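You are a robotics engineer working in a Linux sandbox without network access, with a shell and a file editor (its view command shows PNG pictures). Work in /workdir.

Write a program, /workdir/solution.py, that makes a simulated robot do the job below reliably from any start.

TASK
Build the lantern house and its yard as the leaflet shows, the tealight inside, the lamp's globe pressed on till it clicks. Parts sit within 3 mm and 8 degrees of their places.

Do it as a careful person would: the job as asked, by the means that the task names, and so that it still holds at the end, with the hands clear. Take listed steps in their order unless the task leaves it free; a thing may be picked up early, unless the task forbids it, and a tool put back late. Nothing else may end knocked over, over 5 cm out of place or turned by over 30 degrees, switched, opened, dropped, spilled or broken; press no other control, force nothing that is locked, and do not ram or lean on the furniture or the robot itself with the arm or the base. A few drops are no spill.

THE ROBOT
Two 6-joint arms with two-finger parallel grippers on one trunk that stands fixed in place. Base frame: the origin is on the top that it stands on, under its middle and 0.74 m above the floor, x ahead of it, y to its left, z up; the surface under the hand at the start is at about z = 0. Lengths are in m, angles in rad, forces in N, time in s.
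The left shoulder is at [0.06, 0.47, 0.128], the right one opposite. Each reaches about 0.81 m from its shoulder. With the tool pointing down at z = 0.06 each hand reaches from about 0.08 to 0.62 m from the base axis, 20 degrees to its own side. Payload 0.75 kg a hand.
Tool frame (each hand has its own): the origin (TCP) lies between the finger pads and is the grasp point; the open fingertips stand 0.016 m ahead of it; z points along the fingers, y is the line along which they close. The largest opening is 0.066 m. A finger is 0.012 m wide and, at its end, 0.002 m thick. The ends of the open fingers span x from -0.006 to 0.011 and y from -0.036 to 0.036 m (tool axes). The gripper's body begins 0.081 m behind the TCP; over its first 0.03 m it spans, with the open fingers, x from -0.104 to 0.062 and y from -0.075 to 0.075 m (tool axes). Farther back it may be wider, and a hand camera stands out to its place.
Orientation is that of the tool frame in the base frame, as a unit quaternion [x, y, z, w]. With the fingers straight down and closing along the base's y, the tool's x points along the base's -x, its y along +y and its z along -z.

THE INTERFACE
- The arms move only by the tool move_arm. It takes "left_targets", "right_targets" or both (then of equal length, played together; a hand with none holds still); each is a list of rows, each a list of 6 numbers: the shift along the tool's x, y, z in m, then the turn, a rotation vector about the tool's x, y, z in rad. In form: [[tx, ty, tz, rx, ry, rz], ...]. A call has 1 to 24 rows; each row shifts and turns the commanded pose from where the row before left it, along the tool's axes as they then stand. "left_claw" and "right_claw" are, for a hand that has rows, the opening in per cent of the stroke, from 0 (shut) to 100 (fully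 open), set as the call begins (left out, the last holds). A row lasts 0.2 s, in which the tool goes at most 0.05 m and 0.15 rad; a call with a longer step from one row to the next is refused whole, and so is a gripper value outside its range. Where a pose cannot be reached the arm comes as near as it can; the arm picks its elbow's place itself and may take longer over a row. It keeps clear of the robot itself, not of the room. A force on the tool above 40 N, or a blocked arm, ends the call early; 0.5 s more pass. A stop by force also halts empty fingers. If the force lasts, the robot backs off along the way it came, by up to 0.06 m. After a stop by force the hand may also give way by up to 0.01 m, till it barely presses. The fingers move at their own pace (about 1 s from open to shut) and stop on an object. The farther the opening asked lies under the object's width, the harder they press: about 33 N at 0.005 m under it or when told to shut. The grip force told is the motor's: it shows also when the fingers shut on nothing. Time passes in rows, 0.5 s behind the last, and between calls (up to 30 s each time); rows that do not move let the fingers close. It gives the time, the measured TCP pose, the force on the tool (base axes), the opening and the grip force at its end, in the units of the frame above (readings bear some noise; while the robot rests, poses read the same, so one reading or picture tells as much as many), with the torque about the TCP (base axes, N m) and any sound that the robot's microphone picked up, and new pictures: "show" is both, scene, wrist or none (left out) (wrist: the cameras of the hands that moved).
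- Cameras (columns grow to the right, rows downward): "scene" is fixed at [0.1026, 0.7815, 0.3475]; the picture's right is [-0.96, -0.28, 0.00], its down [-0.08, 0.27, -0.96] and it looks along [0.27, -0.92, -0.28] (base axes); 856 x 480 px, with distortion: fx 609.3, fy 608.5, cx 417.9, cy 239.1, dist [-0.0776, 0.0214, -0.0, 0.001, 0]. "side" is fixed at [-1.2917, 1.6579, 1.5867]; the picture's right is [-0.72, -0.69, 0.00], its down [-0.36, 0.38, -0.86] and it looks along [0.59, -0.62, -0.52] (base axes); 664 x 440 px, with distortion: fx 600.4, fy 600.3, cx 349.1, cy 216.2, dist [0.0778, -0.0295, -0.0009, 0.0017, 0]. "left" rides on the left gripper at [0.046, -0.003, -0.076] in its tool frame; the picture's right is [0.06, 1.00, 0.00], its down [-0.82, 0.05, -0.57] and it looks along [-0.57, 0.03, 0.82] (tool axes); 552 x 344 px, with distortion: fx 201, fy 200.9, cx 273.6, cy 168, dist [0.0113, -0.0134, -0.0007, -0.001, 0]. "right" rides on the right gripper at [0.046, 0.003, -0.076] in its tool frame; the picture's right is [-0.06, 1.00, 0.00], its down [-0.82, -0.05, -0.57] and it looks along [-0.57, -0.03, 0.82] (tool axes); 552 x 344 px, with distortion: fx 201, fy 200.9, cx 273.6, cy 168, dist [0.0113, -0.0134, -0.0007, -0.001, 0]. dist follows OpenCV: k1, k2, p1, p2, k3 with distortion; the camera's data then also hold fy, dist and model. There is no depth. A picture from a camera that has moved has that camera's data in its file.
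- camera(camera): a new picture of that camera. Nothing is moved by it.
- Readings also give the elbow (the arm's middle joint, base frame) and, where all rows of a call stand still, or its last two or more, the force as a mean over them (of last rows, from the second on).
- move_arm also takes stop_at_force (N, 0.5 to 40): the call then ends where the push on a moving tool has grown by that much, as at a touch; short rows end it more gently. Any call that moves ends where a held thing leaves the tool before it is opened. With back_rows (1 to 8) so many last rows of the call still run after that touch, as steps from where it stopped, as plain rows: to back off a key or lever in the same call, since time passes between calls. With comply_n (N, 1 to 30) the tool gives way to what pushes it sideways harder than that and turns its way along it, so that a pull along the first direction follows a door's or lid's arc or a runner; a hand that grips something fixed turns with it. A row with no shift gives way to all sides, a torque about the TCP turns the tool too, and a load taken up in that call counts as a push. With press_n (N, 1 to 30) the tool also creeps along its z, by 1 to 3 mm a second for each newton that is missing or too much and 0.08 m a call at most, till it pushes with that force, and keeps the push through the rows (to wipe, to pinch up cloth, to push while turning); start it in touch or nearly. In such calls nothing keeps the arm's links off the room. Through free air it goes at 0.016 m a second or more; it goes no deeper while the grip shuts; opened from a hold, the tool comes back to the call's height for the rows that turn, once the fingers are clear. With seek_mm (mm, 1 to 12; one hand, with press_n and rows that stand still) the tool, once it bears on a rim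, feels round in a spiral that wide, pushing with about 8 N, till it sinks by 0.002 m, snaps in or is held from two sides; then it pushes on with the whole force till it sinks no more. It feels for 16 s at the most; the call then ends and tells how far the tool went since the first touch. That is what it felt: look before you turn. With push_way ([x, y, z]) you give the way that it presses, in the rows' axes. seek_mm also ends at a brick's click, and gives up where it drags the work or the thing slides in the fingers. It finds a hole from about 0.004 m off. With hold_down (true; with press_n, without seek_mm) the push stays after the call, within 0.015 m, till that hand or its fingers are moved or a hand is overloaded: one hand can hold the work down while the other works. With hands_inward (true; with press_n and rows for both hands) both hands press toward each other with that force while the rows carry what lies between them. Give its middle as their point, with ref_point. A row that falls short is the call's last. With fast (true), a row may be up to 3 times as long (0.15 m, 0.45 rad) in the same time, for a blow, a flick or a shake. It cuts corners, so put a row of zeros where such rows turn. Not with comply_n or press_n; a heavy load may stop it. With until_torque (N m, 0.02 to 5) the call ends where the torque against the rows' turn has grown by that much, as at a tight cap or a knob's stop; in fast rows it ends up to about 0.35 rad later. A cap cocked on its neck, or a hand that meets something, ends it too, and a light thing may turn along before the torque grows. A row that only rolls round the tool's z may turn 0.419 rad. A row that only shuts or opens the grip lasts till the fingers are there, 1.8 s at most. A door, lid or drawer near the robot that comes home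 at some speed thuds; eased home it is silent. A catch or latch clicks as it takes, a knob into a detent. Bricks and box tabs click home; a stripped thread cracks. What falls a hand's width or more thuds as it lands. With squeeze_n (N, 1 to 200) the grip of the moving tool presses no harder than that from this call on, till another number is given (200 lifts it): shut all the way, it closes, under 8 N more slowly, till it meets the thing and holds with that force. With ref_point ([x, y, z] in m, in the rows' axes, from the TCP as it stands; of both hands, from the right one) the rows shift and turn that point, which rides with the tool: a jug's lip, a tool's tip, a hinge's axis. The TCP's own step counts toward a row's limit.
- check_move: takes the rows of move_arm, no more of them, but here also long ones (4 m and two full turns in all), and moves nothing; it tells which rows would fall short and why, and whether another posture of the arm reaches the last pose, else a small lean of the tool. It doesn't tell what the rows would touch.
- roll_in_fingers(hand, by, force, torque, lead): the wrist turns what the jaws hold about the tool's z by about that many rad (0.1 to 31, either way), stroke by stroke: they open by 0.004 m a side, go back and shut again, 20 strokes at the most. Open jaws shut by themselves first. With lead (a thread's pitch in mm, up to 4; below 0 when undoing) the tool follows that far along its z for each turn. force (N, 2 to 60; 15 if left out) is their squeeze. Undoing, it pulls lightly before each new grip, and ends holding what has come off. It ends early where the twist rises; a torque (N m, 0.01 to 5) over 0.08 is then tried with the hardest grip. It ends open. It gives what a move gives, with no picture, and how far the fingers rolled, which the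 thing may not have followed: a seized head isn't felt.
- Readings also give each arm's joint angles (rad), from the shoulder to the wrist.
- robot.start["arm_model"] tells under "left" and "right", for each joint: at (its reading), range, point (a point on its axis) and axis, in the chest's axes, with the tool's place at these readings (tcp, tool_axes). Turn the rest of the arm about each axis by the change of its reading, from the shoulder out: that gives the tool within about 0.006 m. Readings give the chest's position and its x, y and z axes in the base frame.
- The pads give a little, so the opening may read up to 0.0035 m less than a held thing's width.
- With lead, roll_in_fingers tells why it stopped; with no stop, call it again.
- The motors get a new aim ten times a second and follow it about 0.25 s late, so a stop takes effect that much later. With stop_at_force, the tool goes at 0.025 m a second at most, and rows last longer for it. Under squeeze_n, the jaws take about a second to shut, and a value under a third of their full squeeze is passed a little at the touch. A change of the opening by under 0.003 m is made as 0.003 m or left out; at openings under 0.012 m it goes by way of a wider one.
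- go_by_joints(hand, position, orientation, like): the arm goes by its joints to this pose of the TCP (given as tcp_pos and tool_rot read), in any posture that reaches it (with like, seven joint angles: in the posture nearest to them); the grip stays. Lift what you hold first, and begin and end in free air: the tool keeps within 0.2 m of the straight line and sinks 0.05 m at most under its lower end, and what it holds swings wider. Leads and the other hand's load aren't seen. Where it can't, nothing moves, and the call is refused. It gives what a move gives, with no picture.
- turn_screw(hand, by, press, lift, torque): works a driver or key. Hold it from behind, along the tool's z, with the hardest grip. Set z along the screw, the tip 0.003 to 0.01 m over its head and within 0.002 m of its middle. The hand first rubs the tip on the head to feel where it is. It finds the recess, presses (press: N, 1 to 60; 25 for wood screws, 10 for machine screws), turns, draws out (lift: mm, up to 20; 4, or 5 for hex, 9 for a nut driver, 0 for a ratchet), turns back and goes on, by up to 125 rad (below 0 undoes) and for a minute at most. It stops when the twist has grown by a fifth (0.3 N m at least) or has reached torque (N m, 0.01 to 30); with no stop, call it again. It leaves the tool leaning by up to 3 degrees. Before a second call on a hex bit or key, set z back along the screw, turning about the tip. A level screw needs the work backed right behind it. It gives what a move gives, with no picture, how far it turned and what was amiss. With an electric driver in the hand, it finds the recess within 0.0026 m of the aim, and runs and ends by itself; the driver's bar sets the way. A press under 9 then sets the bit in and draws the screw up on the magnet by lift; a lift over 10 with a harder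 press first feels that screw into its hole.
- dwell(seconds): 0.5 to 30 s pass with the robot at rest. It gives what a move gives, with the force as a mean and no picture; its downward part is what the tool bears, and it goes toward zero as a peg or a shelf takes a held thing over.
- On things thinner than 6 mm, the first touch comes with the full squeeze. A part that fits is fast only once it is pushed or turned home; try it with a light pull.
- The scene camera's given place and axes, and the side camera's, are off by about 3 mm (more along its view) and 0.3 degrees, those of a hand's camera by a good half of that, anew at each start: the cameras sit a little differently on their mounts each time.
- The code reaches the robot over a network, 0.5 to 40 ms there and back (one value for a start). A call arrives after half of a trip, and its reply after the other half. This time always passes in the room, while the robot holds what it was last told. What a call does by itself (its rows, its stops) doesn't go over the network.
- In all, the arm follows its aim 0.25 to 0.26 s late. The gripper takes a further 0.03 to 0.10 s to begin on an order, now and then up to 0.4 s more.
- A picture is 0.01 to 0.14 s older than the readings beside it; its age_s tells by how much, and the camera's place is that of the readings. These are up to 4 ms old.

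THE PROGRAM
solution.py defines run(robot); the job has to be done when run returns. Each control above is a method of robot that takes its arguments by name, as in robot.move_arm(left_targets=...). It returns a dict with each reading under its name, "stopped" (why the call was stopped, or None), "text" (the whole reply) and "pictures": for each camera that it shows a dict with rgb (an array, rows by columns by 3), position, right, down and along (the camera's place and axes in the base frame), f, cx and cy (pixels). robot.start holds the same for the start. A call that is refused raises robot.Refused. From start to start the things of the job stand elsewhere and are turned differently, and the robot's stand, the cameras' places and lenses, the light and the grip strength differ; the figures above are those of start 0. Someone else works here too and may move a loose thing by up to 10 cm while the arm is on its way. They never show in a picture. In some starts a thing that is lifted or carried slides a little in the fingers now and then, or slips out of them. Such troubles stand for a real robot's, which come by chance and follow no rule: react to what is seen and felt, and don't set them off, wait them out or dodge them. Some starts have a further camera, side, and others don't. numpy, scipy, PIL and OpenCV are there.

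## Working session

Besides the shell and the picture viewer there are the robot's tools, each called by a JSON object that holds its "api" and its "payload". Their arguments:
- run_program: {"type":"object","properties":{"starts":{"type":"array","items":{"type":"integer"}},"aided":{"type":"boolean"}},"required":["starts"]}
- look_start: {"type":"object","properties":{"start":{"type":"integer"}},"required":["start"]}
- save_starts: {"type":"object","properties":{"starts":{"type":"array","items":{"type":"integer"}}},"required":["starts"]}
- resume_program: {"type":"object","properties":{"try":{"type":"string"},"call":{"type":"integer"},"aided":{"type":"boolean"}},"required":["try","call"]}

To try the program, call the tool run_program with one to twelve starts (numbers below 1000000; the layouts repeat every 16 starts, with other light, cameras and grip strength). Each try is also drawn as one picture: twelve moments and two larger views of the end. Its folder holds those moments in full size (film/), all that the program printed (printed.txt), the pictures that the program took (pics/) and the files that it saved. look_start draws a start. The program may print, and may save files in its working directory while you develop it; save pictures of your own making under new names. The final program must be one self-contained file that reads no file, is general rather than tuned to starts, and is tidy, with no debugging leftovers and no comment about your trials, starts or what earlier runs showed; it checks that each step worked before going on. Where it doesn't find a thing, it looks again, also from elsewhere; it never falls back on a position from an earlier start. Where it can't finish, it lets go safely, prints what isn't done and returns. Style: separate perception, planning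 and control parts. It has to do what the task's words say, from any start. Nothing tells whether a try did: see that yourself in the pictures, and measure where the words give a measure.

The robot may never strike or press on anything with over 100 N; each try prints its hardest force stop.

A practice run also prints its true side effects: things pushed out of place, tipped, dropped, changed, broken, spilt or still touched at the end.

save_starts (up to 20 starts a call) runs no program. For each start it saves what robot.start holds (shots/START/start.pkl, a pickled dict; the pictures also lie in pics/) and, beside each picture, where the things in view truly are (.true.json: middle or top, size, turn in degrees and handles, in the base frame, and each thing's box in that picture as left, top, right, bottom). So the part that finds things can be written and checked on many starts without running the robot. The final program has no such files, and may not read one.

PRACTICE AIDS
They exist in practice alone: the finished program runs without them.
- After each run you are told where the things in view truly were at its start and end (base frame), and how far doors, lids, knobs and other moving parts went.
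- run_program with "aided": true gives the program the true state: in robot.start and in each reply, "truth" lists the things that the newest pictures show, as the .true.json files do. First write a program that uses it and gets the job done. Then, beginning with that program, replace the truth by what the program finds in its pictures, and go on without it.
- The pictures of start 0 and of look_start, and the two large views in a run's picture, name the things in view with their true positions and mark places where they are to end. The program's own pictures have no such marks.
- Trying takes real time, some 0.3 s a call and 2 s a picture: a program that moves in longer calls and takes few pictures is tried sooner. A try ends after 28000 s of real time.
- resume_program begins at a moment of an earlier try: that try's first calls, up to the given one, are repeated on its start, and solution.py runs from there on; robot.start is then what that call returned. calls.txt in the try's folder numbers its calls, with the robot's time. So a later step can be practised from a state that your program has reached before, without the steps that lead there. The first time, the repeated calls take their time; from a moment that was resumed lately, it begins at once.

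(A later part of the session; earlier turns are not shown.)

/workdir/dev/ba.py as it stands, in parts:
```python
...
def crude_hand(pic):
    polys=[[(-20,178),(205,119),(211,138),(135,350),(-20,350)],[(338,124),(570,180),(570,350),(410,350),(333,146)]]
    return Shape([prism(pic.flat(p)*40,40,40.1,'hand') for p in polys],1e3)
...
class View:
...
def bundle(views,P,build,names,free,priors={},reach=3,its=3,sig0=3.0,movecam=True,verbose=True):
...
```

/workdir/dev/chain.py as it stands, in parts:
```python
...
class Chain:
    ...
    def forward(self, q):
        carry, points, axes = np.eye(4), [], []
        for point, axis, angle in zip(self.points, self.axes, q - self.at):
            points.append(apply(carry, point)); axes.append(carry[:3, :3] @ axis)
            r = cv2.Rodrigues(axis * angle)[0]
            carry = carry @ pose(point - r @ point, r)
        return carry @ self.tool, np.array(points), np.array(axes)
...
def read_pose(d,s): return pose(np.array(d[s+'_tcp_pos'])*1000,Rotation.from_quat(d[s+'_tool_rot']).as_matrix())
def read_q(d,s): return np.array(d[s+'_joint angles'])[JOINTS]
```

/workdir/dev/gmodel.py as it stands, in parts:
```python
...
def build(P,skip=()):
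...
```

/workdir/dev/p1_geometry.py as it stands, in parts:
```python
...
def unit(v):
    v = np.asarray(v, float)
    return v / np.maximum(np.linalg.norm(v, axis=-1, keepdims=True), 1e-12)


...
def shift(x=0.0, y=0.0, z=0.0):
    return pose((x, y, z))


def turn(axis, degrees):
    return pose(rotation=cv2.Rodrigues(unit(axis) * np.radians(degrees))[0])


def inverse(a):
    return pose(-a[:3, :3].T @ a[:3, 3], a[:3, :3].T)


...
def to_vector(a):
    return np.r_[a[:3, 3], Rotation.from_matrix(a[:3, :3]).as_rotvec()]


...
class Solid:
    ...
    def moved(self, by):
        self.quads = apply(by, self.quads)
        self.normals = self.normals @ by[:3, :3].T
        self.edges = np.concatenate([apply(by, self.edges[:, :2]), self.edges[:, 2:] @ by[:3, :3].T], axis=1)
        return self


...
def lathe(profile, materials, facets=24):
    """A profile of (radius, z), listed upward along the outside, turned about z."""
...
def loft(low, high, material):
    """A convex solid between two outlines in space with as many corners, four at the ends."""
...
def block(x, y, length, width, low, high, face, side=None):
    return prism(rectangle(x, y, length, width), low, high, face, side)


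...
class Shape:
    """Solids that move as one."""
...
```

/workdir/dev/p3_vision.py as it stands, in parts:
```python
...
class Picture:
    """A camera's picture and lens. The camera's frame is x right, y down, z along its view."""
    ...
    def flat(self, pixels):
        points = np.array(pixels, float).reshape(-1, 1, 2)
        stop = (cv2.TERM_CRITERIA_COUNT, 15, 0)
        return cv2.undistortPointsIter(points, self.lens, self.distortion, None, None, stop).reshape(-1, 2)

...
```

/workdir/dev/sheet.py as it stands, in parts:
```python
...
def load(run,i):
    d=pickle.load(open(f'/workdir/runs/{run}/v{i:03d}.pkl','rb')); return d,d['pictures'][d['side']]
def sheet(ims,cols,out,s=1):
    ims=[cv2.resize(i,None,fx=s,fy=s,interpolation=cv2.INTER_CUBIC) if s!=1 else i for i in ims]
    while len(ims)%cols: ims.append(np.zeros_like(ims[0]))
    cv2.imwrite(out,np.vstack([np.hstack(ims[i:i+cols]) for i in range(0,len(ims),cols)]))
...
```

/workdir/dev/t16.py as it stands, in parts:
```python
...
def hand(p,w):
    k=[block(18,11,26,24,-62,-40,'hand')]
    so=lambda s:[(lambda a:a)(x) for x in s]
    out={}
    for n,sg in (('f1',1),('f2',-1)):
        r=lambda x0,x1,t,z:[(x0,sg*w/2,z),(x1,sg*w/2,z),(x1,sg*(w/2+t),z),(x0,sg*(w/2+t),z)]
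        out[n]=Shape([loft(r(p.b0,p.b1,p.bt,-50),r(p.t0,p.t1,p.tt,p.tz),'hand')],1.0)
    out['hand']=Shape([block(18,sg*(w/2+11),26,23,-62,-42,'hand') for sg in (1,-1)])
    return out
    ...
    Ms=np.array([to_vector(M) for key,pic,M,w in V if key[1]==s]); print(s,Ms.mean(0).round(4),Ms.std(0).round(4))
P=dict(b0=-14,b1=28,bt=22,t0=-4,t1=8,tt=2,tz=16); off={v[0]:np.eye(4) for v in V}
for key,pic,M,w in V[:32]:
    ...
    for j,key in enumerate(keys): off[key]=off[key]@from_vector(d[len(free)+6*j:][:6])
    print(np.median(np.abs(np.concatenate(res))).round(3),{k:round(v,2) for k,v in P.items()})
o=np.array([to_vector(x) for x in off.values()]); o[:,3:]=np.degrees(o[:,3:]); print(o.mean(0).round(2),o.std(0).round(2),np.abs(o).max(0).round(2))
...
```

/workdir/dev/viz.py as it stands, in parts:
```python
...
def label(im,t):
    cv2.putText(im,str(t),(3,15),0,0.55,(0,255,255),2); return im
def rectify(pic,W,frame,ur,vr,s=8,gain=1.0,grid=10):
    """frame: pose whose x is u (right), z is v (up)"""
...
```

View /workdir/v/a.png

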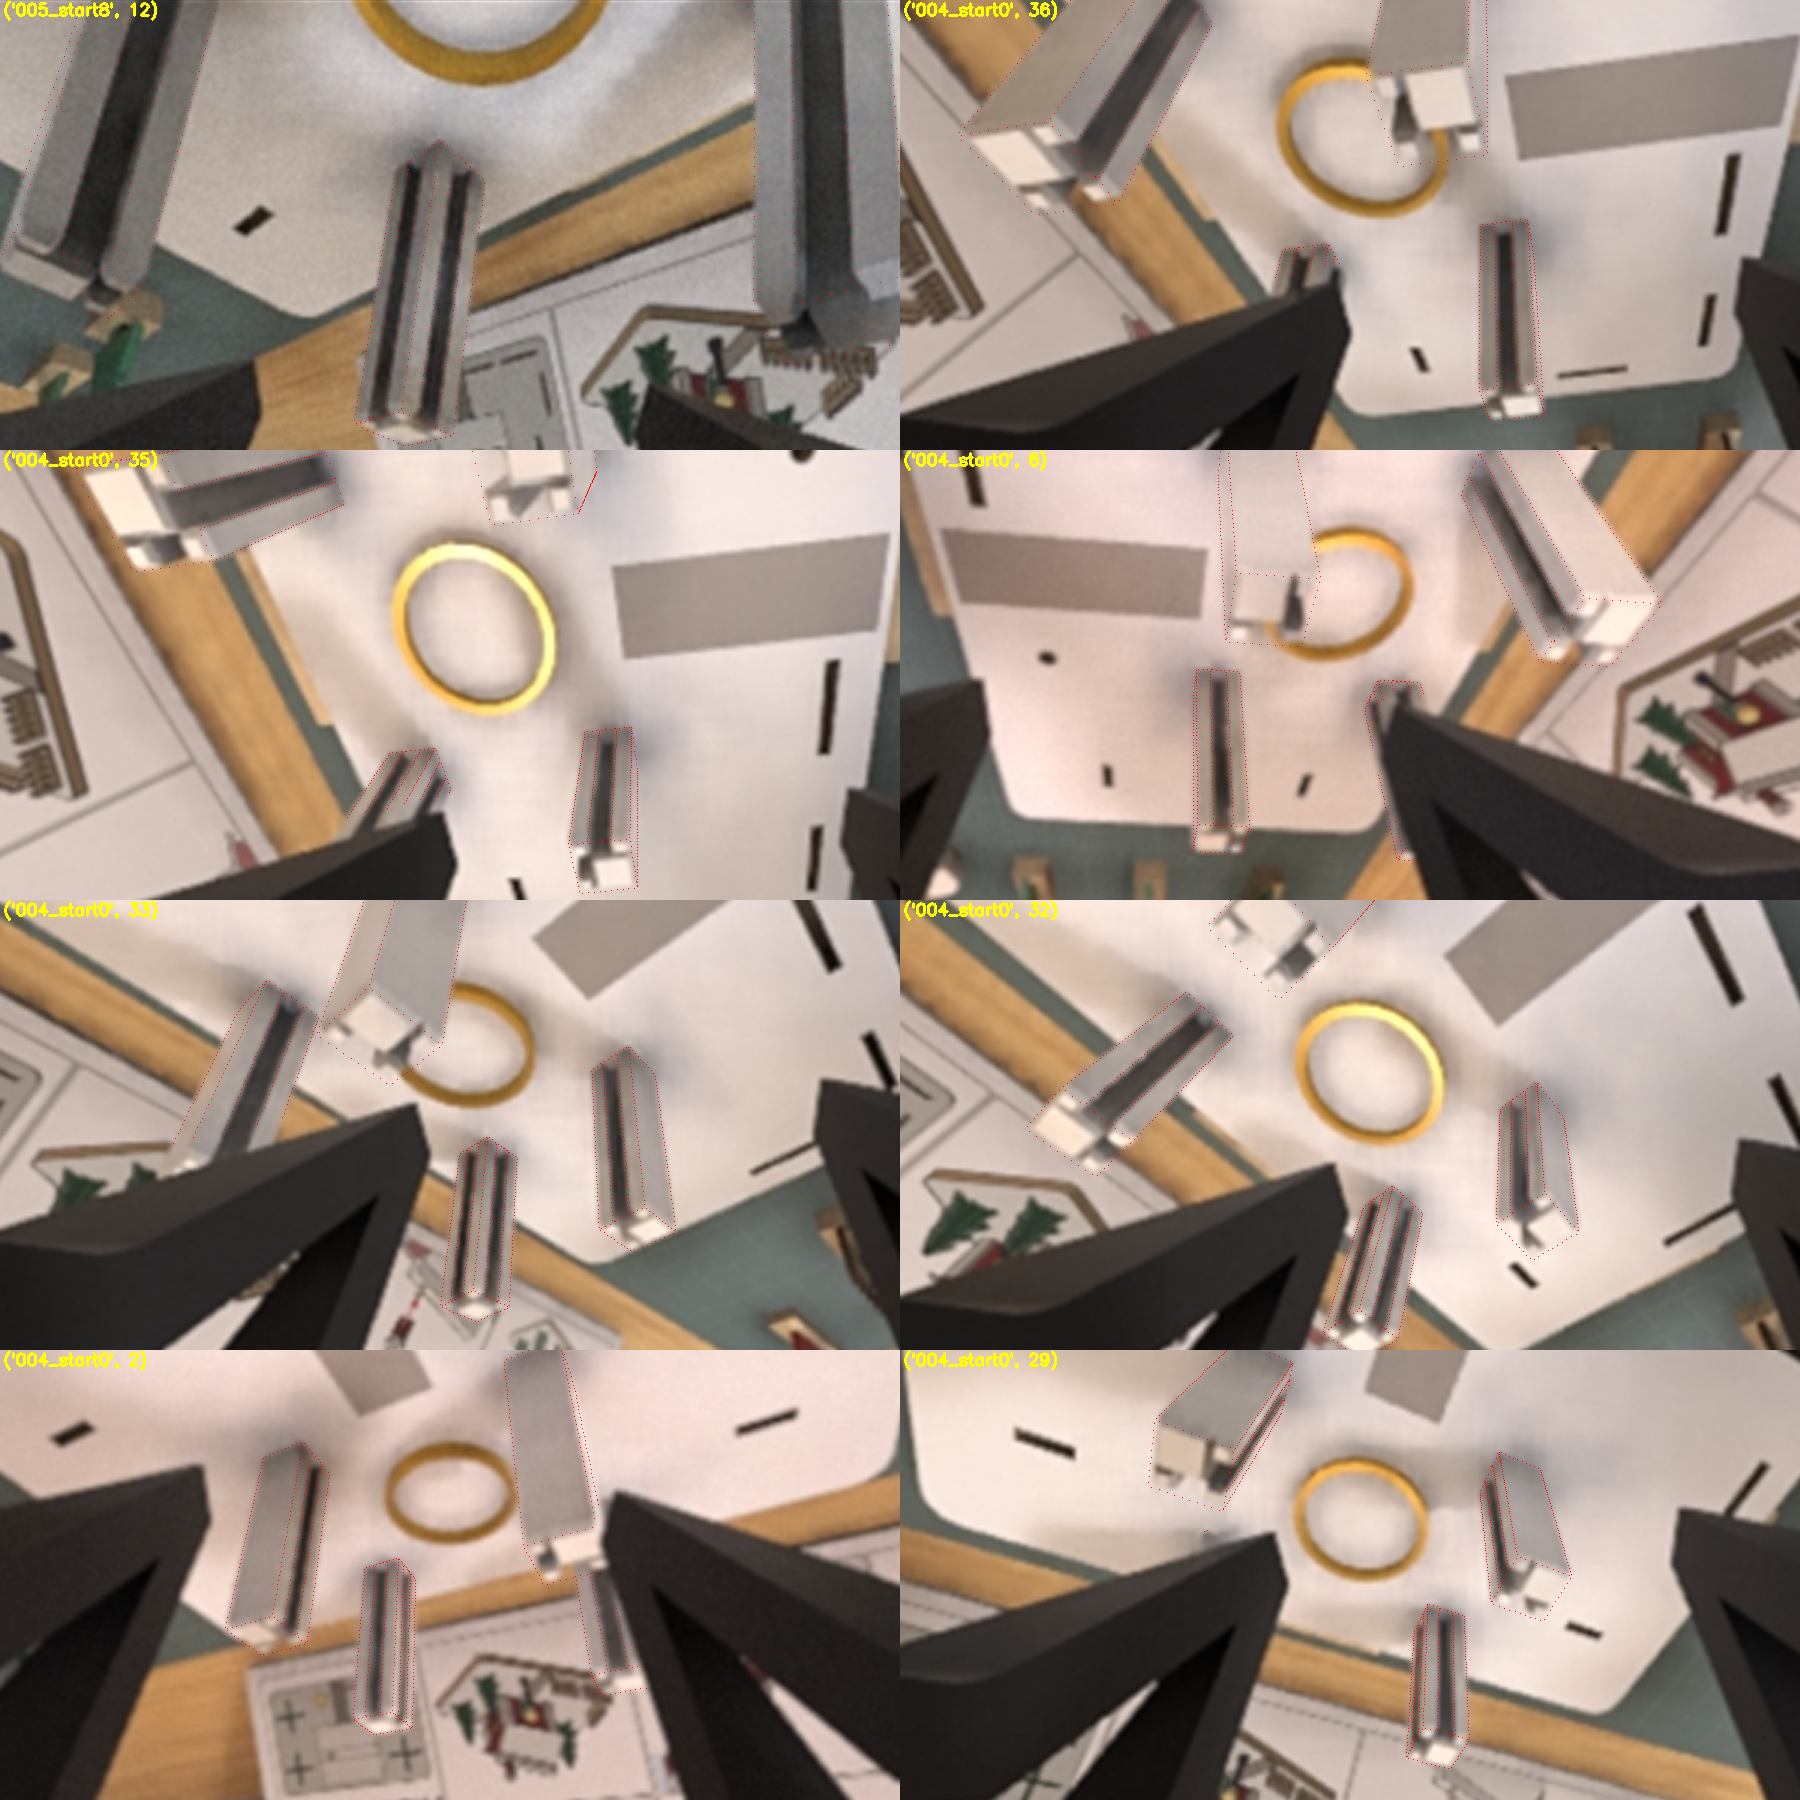

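View /workdir/v/b.png

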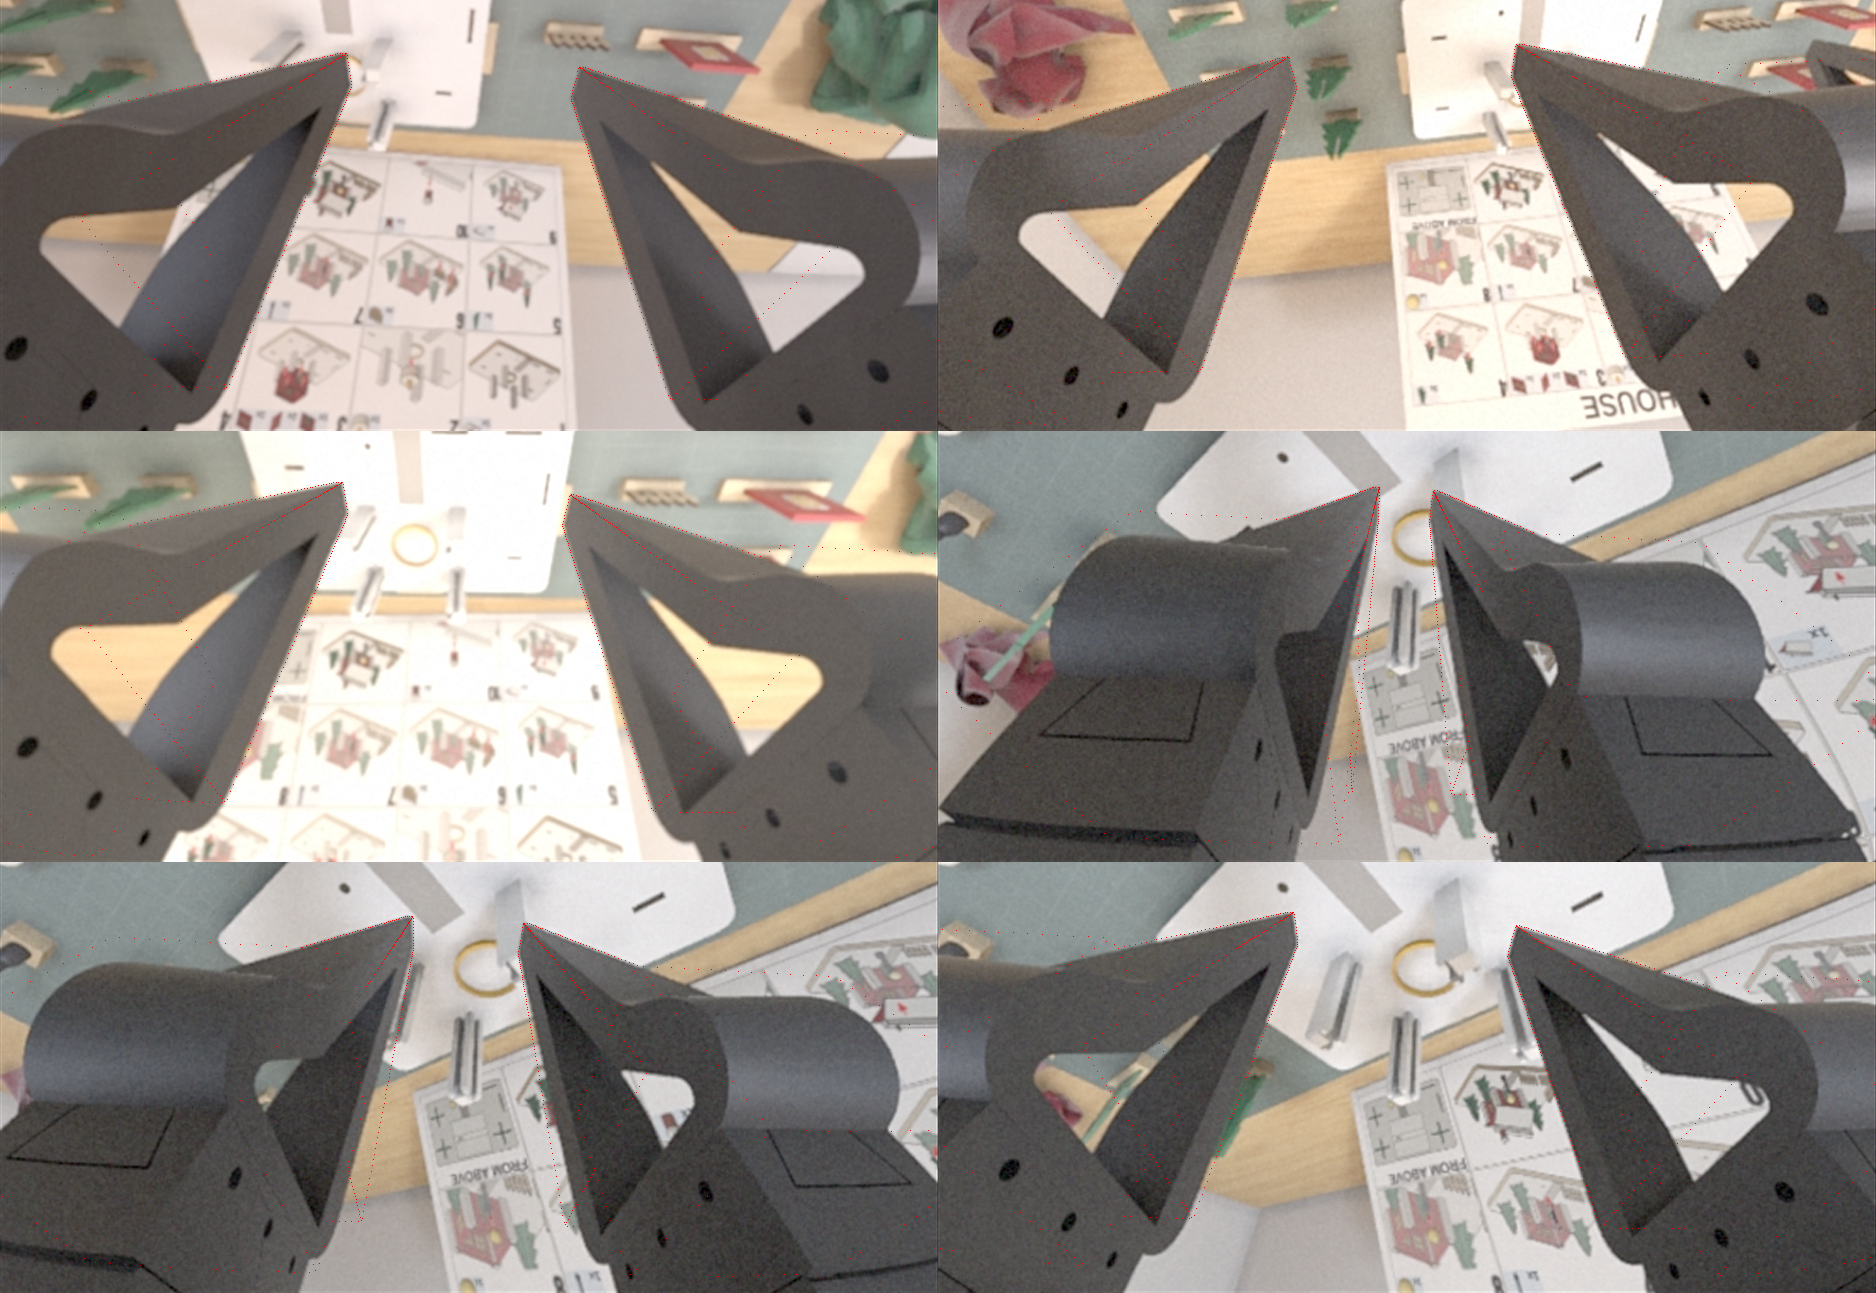

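```bash
cd /workdir/dev; python3 - <<'E'
s=open('t16.py').read()
s=s.replace("r=lambda x0,x1,t,z:[(x0,sg*w/2,z),(x1,sg*w/2,z),(x1,sg*(w/2+t),z),(x0,sg*(w/2+t),z)]","r=lambda x0,x1,t,z,u:[(x0,sg*(w/2+u),z),(x1,sg*(w/2+u),z),(x1,sg*(w/2+t),z),(x0,sg*(w/2+t),z)]")
s=s.replace("out[n]=Shape([loft(r(p.b0,p.b1,p.bt,-50),r(p.t0,p.t1,p.tt,p.tz),'hand')],1.0)","out[n]=Shape([loft(r(p.b0,p.b1,p.bt,-50,p.ub),r(p.t0,p.t1,p.tt,p.tz,p.ut),'hand')],1.0)")
s=s.replace("P=dict(b0=-14,b1=28,bt=22,t0=-4,t1=8,tt=2,tz=16)","P=dict(b0=-13,b1=26,bt=26,t0=-1.5,t1=8.7,tt=1.5,tz=17,ub=3,ut=0)")
s=s.replace("out['hand']=Shape([block(18,sg*(w/2+11),26,23,-62,-42,'hand') for sg in (1,-1)])","out['hand']=Shape([block(18,sg*(w/2+15),26,22,-62,-40,'hand') for sg in (1,-1)])")
s=s.replace("{k:round(v,2) for","{k:round(float(v),2) for")
open('t16.py','w').write(s)
E
python3 t16.py | tail -4; python3 - <<'E'
import sys; sys.path.insert(0,'/workdir/dev')
from ba import *
ims=[]
for run,i in [('004_start0',k) for k in range(44,50)]+[('005_start8',26)]:
    W=pickle.load(open('W.pkl','rb'))[run,i]; pic=Picture(load(run,i)[1]); r=pic.rgb
    ims.append(label(r[:200,:,::-1].astype(np.uint8).copy(),i))
sheet(ims,3,'../v/a.png',1.1)
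E
```

```text
0.082 {'b0': -23.75, 'b1': 21.35, 'bt': 27.34, 't0': -1.54, 't1': 8.6, 'tt': 1.84, 'tz': 12.2, 'ub': 6.14, 'ut': 0.03}
0.079 {'b0': -23.79, 'b1': 21.45, 'bt': 27.14, 't0': -1.52, 't1': 8.61, 'tt': 1.84, 'tz': 12.31, 'ub': 6.16, 'ut': 0.01}
0.079 {'b0': -23.83, 'b1': 21.52, 'bt': 27.02, 't0': -1.51, 't1': 8.61, 'tt': 1.84, 'tz': 12.42, 'ub': 6.17, 'ut': 0.01}
[ 0.   -0.5   4.58  0.06  0.03  0.01] [1.63 1.35 1.8  0.2  0.12 0.16] [2.9  2.96 8.04 0.44 0.25 0.38]
```

View /workdir/v/b.png

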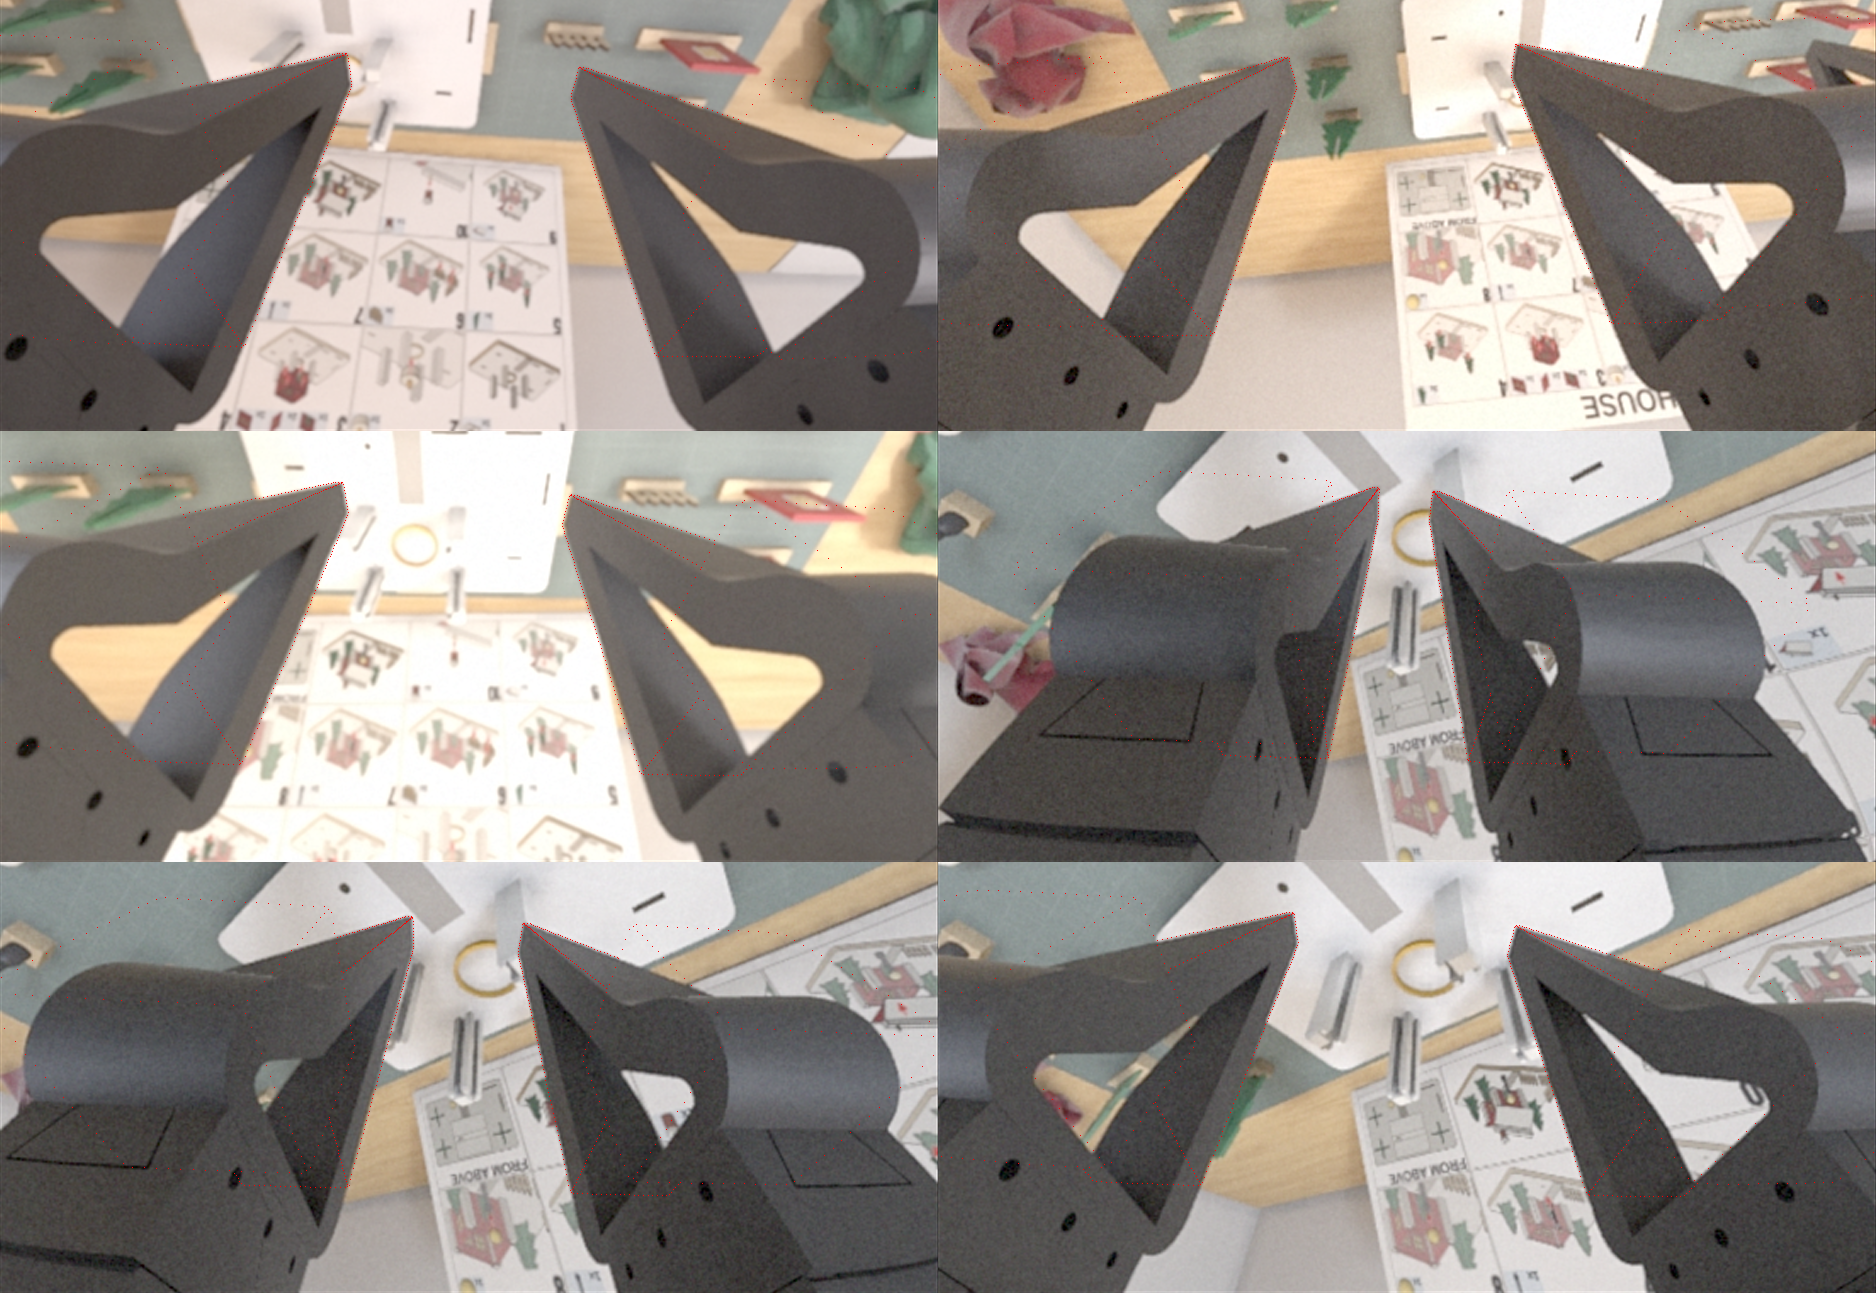

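View /workdir/v/a.png

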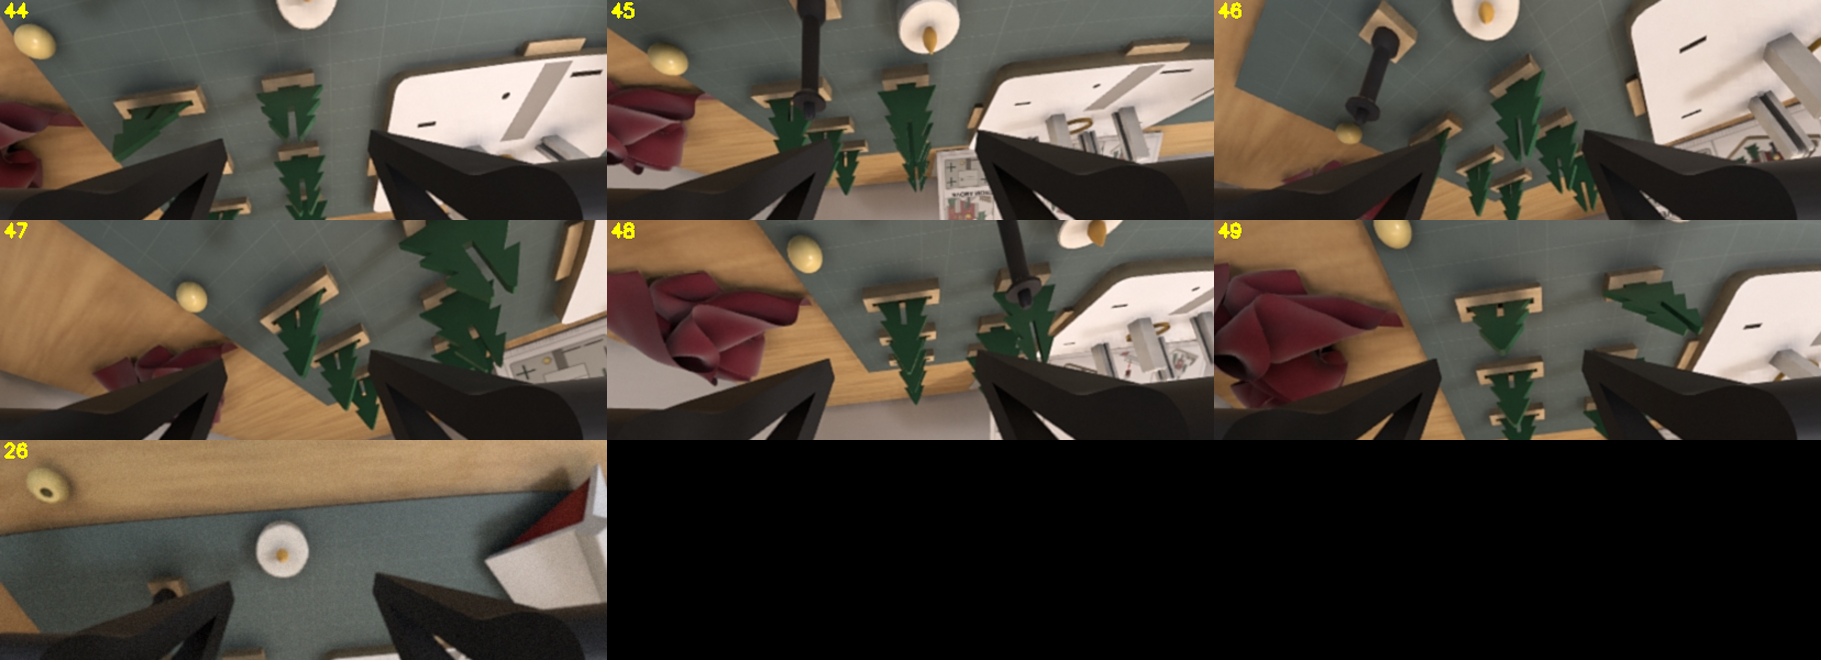

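```bash
cd /workdir/dev
python3 - <<'E'
from ba import *; from chain import *
np.set_printoptions(precision=3,suppress=True,linewidth=200)
for k in (0,5,14):
  st=pickle.load(open(f'../shots/{k}/start.pkl','rb'))
  for s in ('left','right'):
    C=Chain(st,s); T,p,a=C.forward(np.zeros(6)); print(k,s,st['chest position'],'\n',p.round(1).tolist(),a.round(3).tolist(),T.round(3)[:3].tolist())
print(C.range)
st=pickle.load(open(f'../shots/0/start.pkl','rb'))
for s in ('left','right'):
    C=Chain(st,s); E=[]
    for i in range(53):
        d,p=load('004_start0',i)
        if d['side']==s: E.append(to_vector(inverse(C.forward(read_q(d,s))[0])@read_pose(d,s)))
    E=np.array(E); E[:,3:]*=1000; print(E.mean(0),E.std(0))
print({k:v for k,v in p.items() if k!='rgb'})
print(read_q(d,s),np.degrees(read_q(d,s)))
print(d.keys())
E
```

```text
0 left [0.0002, -0.0001, 0.1278] 
 [[60.2, 469.9, 79.8], [60.2, 469.9, 127.8], [119.7, 469.9, 427.9], [119.8, 469.9, 627.9], [119.8, 469.9, 727.9], [119.8, 470.0, 832.6]] [[0.0, 0.0, -1.0], [-0.0, 1.0, 0.0], [-0.0, 1.0, -0.0], [-0.0, -0.0, -1.0], [-0.0, 1.0, 0.0], [-0.0, 0.0, -1.0]] [[1.0, 0.001, -0.001, 119.755], [-0.001, 1.0, -0.0, 469.978], [0.001, 0.0, 1.0, 927.573]]
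0 right [0.0002, -0.0001, 0.1278] 
 [[60.2, -470.1, 79.8], [60.2, -470.1, 127.8], [119.8, -470.1, 427.9], [119.8, -470.1, 627.8], [119.8, -470.1, 727.8], [119.8, -470.1, 832.6]] [[0.0, 0.0, 1.0], [0.0, 1.0, 0.0], [0.0, 1.0, -0.0], [0.0, 0.0, 1.0], [0.0, 1.0, -0.0], [-0.0, 0.0, 1.0]] [[1.0, -0.001, -0.001, 119.771], [0.001, 1.0, 0.0, -470.093], [0.001, -0.0, 1.0, 927.54]]
5 left [0.0, 0.0001, 0.128] 
 [[60.0, 470.1, 80.0], [60.0, 470.1, 128.0], [119.6, 470.1, 428.0], [119.6, 470.1, 628.0], [119.5, 470.1, 728.0], [119.5, 470.1, 832.8]] [[0.0, 0.0, -1.0], [0.0, 1.0, 0.0], [0.0, 1.0, 0.0], [-0.0, 0.0, -1.0], [0.0, 1.0, -0.0], [-0.0, 0.0, -1.0]] [[1.0, 0.001, -0.001, 119.487], [-0.001, 1.0, -0.0, 470.134], [0.001, 0.0, 1.0, 927.841]]
5 right [0.0, 0.0001, 0.128] 
 [[60.0, -469.9, 80.0], [60.0, -469.9, 128.0], [119.6, -469.9, 428.0], [119.6, -469.9, 628.0], [119.5, -469.9, 728.1], [119.6, -469.9, 832.9]] [[0.0, 0.0, 1.0], [-0.0, 1.0, 0.0], [-0.0, 1.0, 0.0], [-0.0, 0.0, 1.0], [-0.0, 1.0, -0.0], [-0.0, 0.0, 1.0]] [[1.0, -0.001, -0.001, 119.485], [0.001, 1.0, 0.0, -469.908], [0.001, -0.0, 1.0, 927.877]]
14 left [-0.0, 0.0001, 0.1281] 
 [[59.8, 470.1, 80.1], [59.8, 470.1, 128.1], [119.4, 470.2, 428.2], [119.4, 470.1, 628.2], [119.4, 470.1, 728.1], [119.3, 470.2, 832.9]] [[0.0, 0.0, -1.0], [-0.0, 1.0, 0.0], [-0.0, 1.0, -0.0], [0.0, -0.0, -1.0], [-0.0, 1.0, 0.0], [0.0, -0.0, -1.0]] [[1.0, 0.0, -0.001, 119.243], [-0.0, 1.0, -0.0, 470.177], [0.001, 0.0, 1.0, 927.931]]
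14 right [-0.0, 0.0001, 0.1281] 
 [[60.2, -469.9, 80.1], [60.2, -469.9, 128.1], [119.7, -469.9, 428.1], [119.7, -469.8, 628.2], [119.7, -469.9, 728.1], [119.7, -469.8, 832.8]] [[0.0, 0.0, 1.0], [-0.0, 1.0, 0.0], [-0.0, 1.0, 0.0], [-0.0, 0.0, 1.0], [-0.0, 1.0, -0.0], [-0.0, 0.0, 1.0]] [[1.0, -0.001, -0.001, 119.543], [0.001, 1.0, 0.0, -469.788], [0.001, -0.0, 1.0, 927.848]]
[[-3.054  3.054]
 [-1.815  1.222]
 [ 0.035  3.107]
 [-3.054  3.054]
 [-1.833  2.199]
 [-3.054  3.054]]
[ 0.103 -0.288 -0.161  0.52  -0.067  0.336] [0.324 0.304 0.286 1.045 0.941 0.963]
[ 0.005  0.093 -0.133  0.239  0.256 -0.254] [0.379 0.294 0.327 0.995 1.005 1.03 ]
{'position': array([ 0.252, -0.447,  0.175]), 'right': array([-0.998,  0.054,  0.032]), 'down': array([0.051, 0.417, 0.907]), 'along': array([ 0.036,  0.907, -0.419]), 'f': 201.0, 'cx': 273.6, 'cy': 168.0, 'fy': 200.9, 'dist': array([ 0.011, -0.013, -0.001, -0.001,  0.   ]), 'model': 'radial', 'age_s': 0.04}
[ 0.007 -0.464  2.435  0.562  1.225 -1.773] [   0.401  -26.585  139.515   32.2     70.187 -101.585]
dict_keys(['stopped', 't', 'left_tcp_pos', 'left_tool_rot', 'left_wrist_force', 'left_mean force', 'left_ft_torque', 'left_grip_width', 'left_grasp_force', 'left_joint angles', 'left_elbow', 'right_tcp_pos', 'right_tool_rot', 'right_wrist_force', 'right_mean force', 'right_ft_torque', 'right_grip_width', 'right_grasp_force', 'right_joint angles', 'right_elbow', "right joints allow a turn about the tool's z of", 'chest position', 'chest axes', 'pictures', 'side'])
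```

```bash
cd /workdir/dev; cat > t17.py <<'E'
from ba import *
from gmodel import P,build
W=pickle.load(open('W.pkl','rb')); views=[]
for (run,i),w in W.items():
    if run=='shot': v=View((run,i),pickle.load(open(f'../shots/{i}/start.pkl','rb'))['pictures']['scene'],w)
    else: v=View((run,i),load(run,i)[1],w); v.extra={'hand':(crude_hand(v.pic),np.eye(4))}
    views.append(v)
names=['plate','holders','walls','cleats','mat']
for r in (5,3): bundle(views,P,build,names,['mx0','mx1','my0','my1','cl','cw','cz','cg'],reach=r,its=2)
W.update({v.key:v.W for v in views}); pickle.dump(W,open('W.pkl','wb'))
# globe
def tri(run,obs):
    A=np.zeros((3,3)); b=np.zeros(3)
    for i,u in obs:
        pic=Picture(load(run,i)[1]); C=inverse(W[run,i]); d=unit(C[:3,:3]@np.r_[pic.flat([u])[0],1]); M=np.eye(3)-np.outer(d,d); A+=M; b+=M@C[:3,3]
    return np.linalg.solve(A,b)
c=tri('004_start0',[(44,(31,38)),(46,(122,120)),(47,(174,70)),(48,(179,31))]); print(c)
K=build(P)
def b2(Q):
    S=dict(K); a=np.radians(np.linspace(-90,90,13)); S['globe']=Shape([lathe(np.c_[Q['r']*np.cos(a),Q['rz']*np.sin(a)],'globe').moved(shift(Q['x'],Q['y'],Q['z']))]); return S
Q=dict(x=c[0],y=c[1],z=c[2],r=9,rz=9)
vs=[v for v in views if v.key[0]=='004_start0' and 44<=v.key[1]<=49]
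for r in (4,2): bundle(vs,Q,b2,['holders','plate','globe'],list(Q),reach=r,its=3)
E
python3 t17.py
```

```text
it 0 n 61291 mad 0.205 maxstep 2.15
it 1 n 61199 mad 0.183 maxstep 0.39
mx0=199.14 mx1=528.62 my0=-433.37 my1=365.66 cl=48.90 cw=9.10 cz=15.46 cg=0.97
it 0 n 59961 mad 0.179 maxstep 0.11
it 1 n 59943 mad 0.169 maxstep 0.05
mx0=199.15 mx1=528.59 my0=-433.49 my1=365.74 cl=49.06 cw=9.18 cz=15.47 cg=0.96
[ 279.034003   -413.45533431   16.95445341]
it 0 n 2303 mad 0.141 maxstep 1.42
it 1 n 2299 mad 0.132 maxstep 0.5
it 2 n 2304 mad 0.129 maxstep 0.14
x=279.00 y=-412.65(~0.2) z=17.83(~0.2) r=10.37 rz=9.50(~0.2)
it 0 n 2260 mad 0.126 maxstep 0.06
it 1 n 2265 mad 0.123 maxstep 0.04
it 2 n 2266 mad 0.124 maxstep 0.02
x=279.04 y=-412.69(~0.2) z=17.74(~0.2) r=10.36 rz=9.57(~0.2)
```

```bash
cd /workdir/dev; sed -i "s/    for (run,i),w in W.items():/    for (run,i),w in W.items():\n        if run!='004_start0': continue/" t4.py; python3 t4.py
```

```text
left fk err [0.29 0.28 0.29] [ 0.31  0.09 -0.15]
(0, 0, 0) rms [0.63 0.4  0.61 0.08 0.07 0.1 ] off [ 0.59 -0.1   0.53 -0.63 -1.61  1.64] grav [-0. -0.  0.  0.  0.  0.] 
    lash [-0.  0. -0.  0. -0. -0.] mount [ 0.19 -1.31 -1.26 -0.39  0.25  0.17] base [0. 0. 0. 0. 0. 0.]
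(1, 0, 0) rms [0.64 0.38 0.54 0.08 0.07 0.1 ] off [ 0.59 -0.32  0.84 -0.62 -1.55  1.63] grav [-0.    0.03 -0.08 -0.2  -0.31  0.02] 
    lash [ 0.  0.  0. -0.  0.  0.] mount [ 0.16 -1.73 -1.25 -0.29  0.25  0.18] base [0. 0. 0. 0. 0. 0.]
(1, 1, 0) rms [0.61 0.36 0.46 0.09 0.07 0.11] off [ 0.58 -0.25  1.02 -0.64 -1.61  1.64] grav [-0.    0.02 -0.12 -0.27 -0.34  0.3 ] 
    lash [-0.03 -0.03 -0.06 -0.04 -0.02 -0.01] mount [ 0.09 -1.53 -1.57 -0.29  0.24  0.17] base [0. 0. 0. 0. 0. 0.]
(1, 1, 1) rms [0.16 0.15 0.13 0.05 0.04 0.03] off [ 0.56 -0.01  0.1  -0.53 -1.43  1.21] grav [-0.    0.    0.01 -0.3  -0.39  0.06] 
    lash [-0.   -0.   -0.01 -0.   -0.01 -0.01] mount [ 0.64 -1.3  -0.68 -0.15  0.06  0.04] base [-0.25 -1.1  -2.02  0.13 -0.16  0.42]
right fk err [0.27 0.33 0.42] [ 0.23 -0.05 -0.14]
(0, 0, 0) rms [0.87 0.95 0.62 0.05 0.05 0.11] off [-0.53 -0.6   0.92  2.49 -1.63  1.6 ] grav [-0.  0.  0.  0. -0.  0.] 
    lash [ 0.  0.  0. -0. -0.  0.] mount [ 1.87 -0.18 -3.13 -0.28  0.03  0.03] base [0. 0. 0. 0. 0. 0.]
(1, 0, 0) rms [0.8  0.48 0.58 0.08 0.06 0.12] off [-0.54 -1.2   0.51  2.5  -1.52  1.56] grav [-0.    0.06  0.1   0.19 -0.33 -0.01] 
    lash [-0.  0. -0. -0. -0.  0.] mount [ 1.98 -0.66 -2.6  -0.27  0.03  0.02] base [0. 0. 0. 0. 0. 0.]
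(1, 1, 0) rms [0.77 0.45 0.54 0.09 0.05 0.12] off [-0.54 -1.12  0.11  2.5  -1.56  1.56] grav [-0.    0.05  0.21  0.19 -0.37  0.2 ] 
    lash [ 0.    0.   -0.06 -0.01 -0.02  0.01] mount [ 2.06 -0.51 -2.72 -0.28  0.04  0.03] base [0. 0. 0. 0. 0. 0.]
(1, 1, 1) rms [0.19 0.15 0.15 0.03 0.03 0.03] off [-0.21 -0.2   0.53  2.53 -1.49  1.34] grav [-0.    0.01 -0.11 -0.2  -0.15  0.05] 
    lash [ 0.01  0.01  0.   -0.   -0.01  0.01] mount [ 2.07  1.02 -2.37 -0.09  0.1   0.07] base [ 0.16 -1.73 -1.51 -0.1   0.01 -0.59]
[ 0.   10.15  4.25  0.12  0.08 -0.  ]
```

```bash
cd /workdir; grep -h "^    \[" runs/*/printed.txt | sed 's/[0-9.]\+/N/g' | sort | uniq -c | sort -rn | cut -c1-700 | head -20; tail -5 runs/006_start8/printed.txt | cut -c1-600; cd dev; cat > t18.py <<'E'
from ba import *
W=pickle.load(open('W.pkl','rb')); ims=[]
for k in (0,3,4,14,8,11,5,15):
    pic=Picture(pickle.load(open(f'../shots/{k}/start.pkl','rb'))['pictures']['scene'])
    ims.append(label(rectify(pic,W['shot',k],shift(422,-34,0)@turn(X,-90),(-520,400),(-650,650),s=0.5,grid=100),k))
sheet(ims,4,'../v/a.png')
E
python3 t18.py
```

```text
      1     ['the right upper arm leant on something, up to N N']
      1     ['the right upper arm leant on something, up to N N', 'hardest press of base, trunk or arm so far: N N', 'stops so far: N', 'stopped in row N (right hand): the arm was blocked (upper arm on something outside); the commanded pose is now the measured one']
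      1     ['hardest press of base, trunk or arm so far: N N', 'stops so far: N']
      1     ["right hand out of reach, approached as far as the arm can: row N (row N: the arm can't take that pose from this posture; short by N m and N rad)"]
left hand would fall short: row 2 (row 2: the arm is stretched; short by 0.461 m and 0.0 rad; no clear posture reaches the last pose from here)
```

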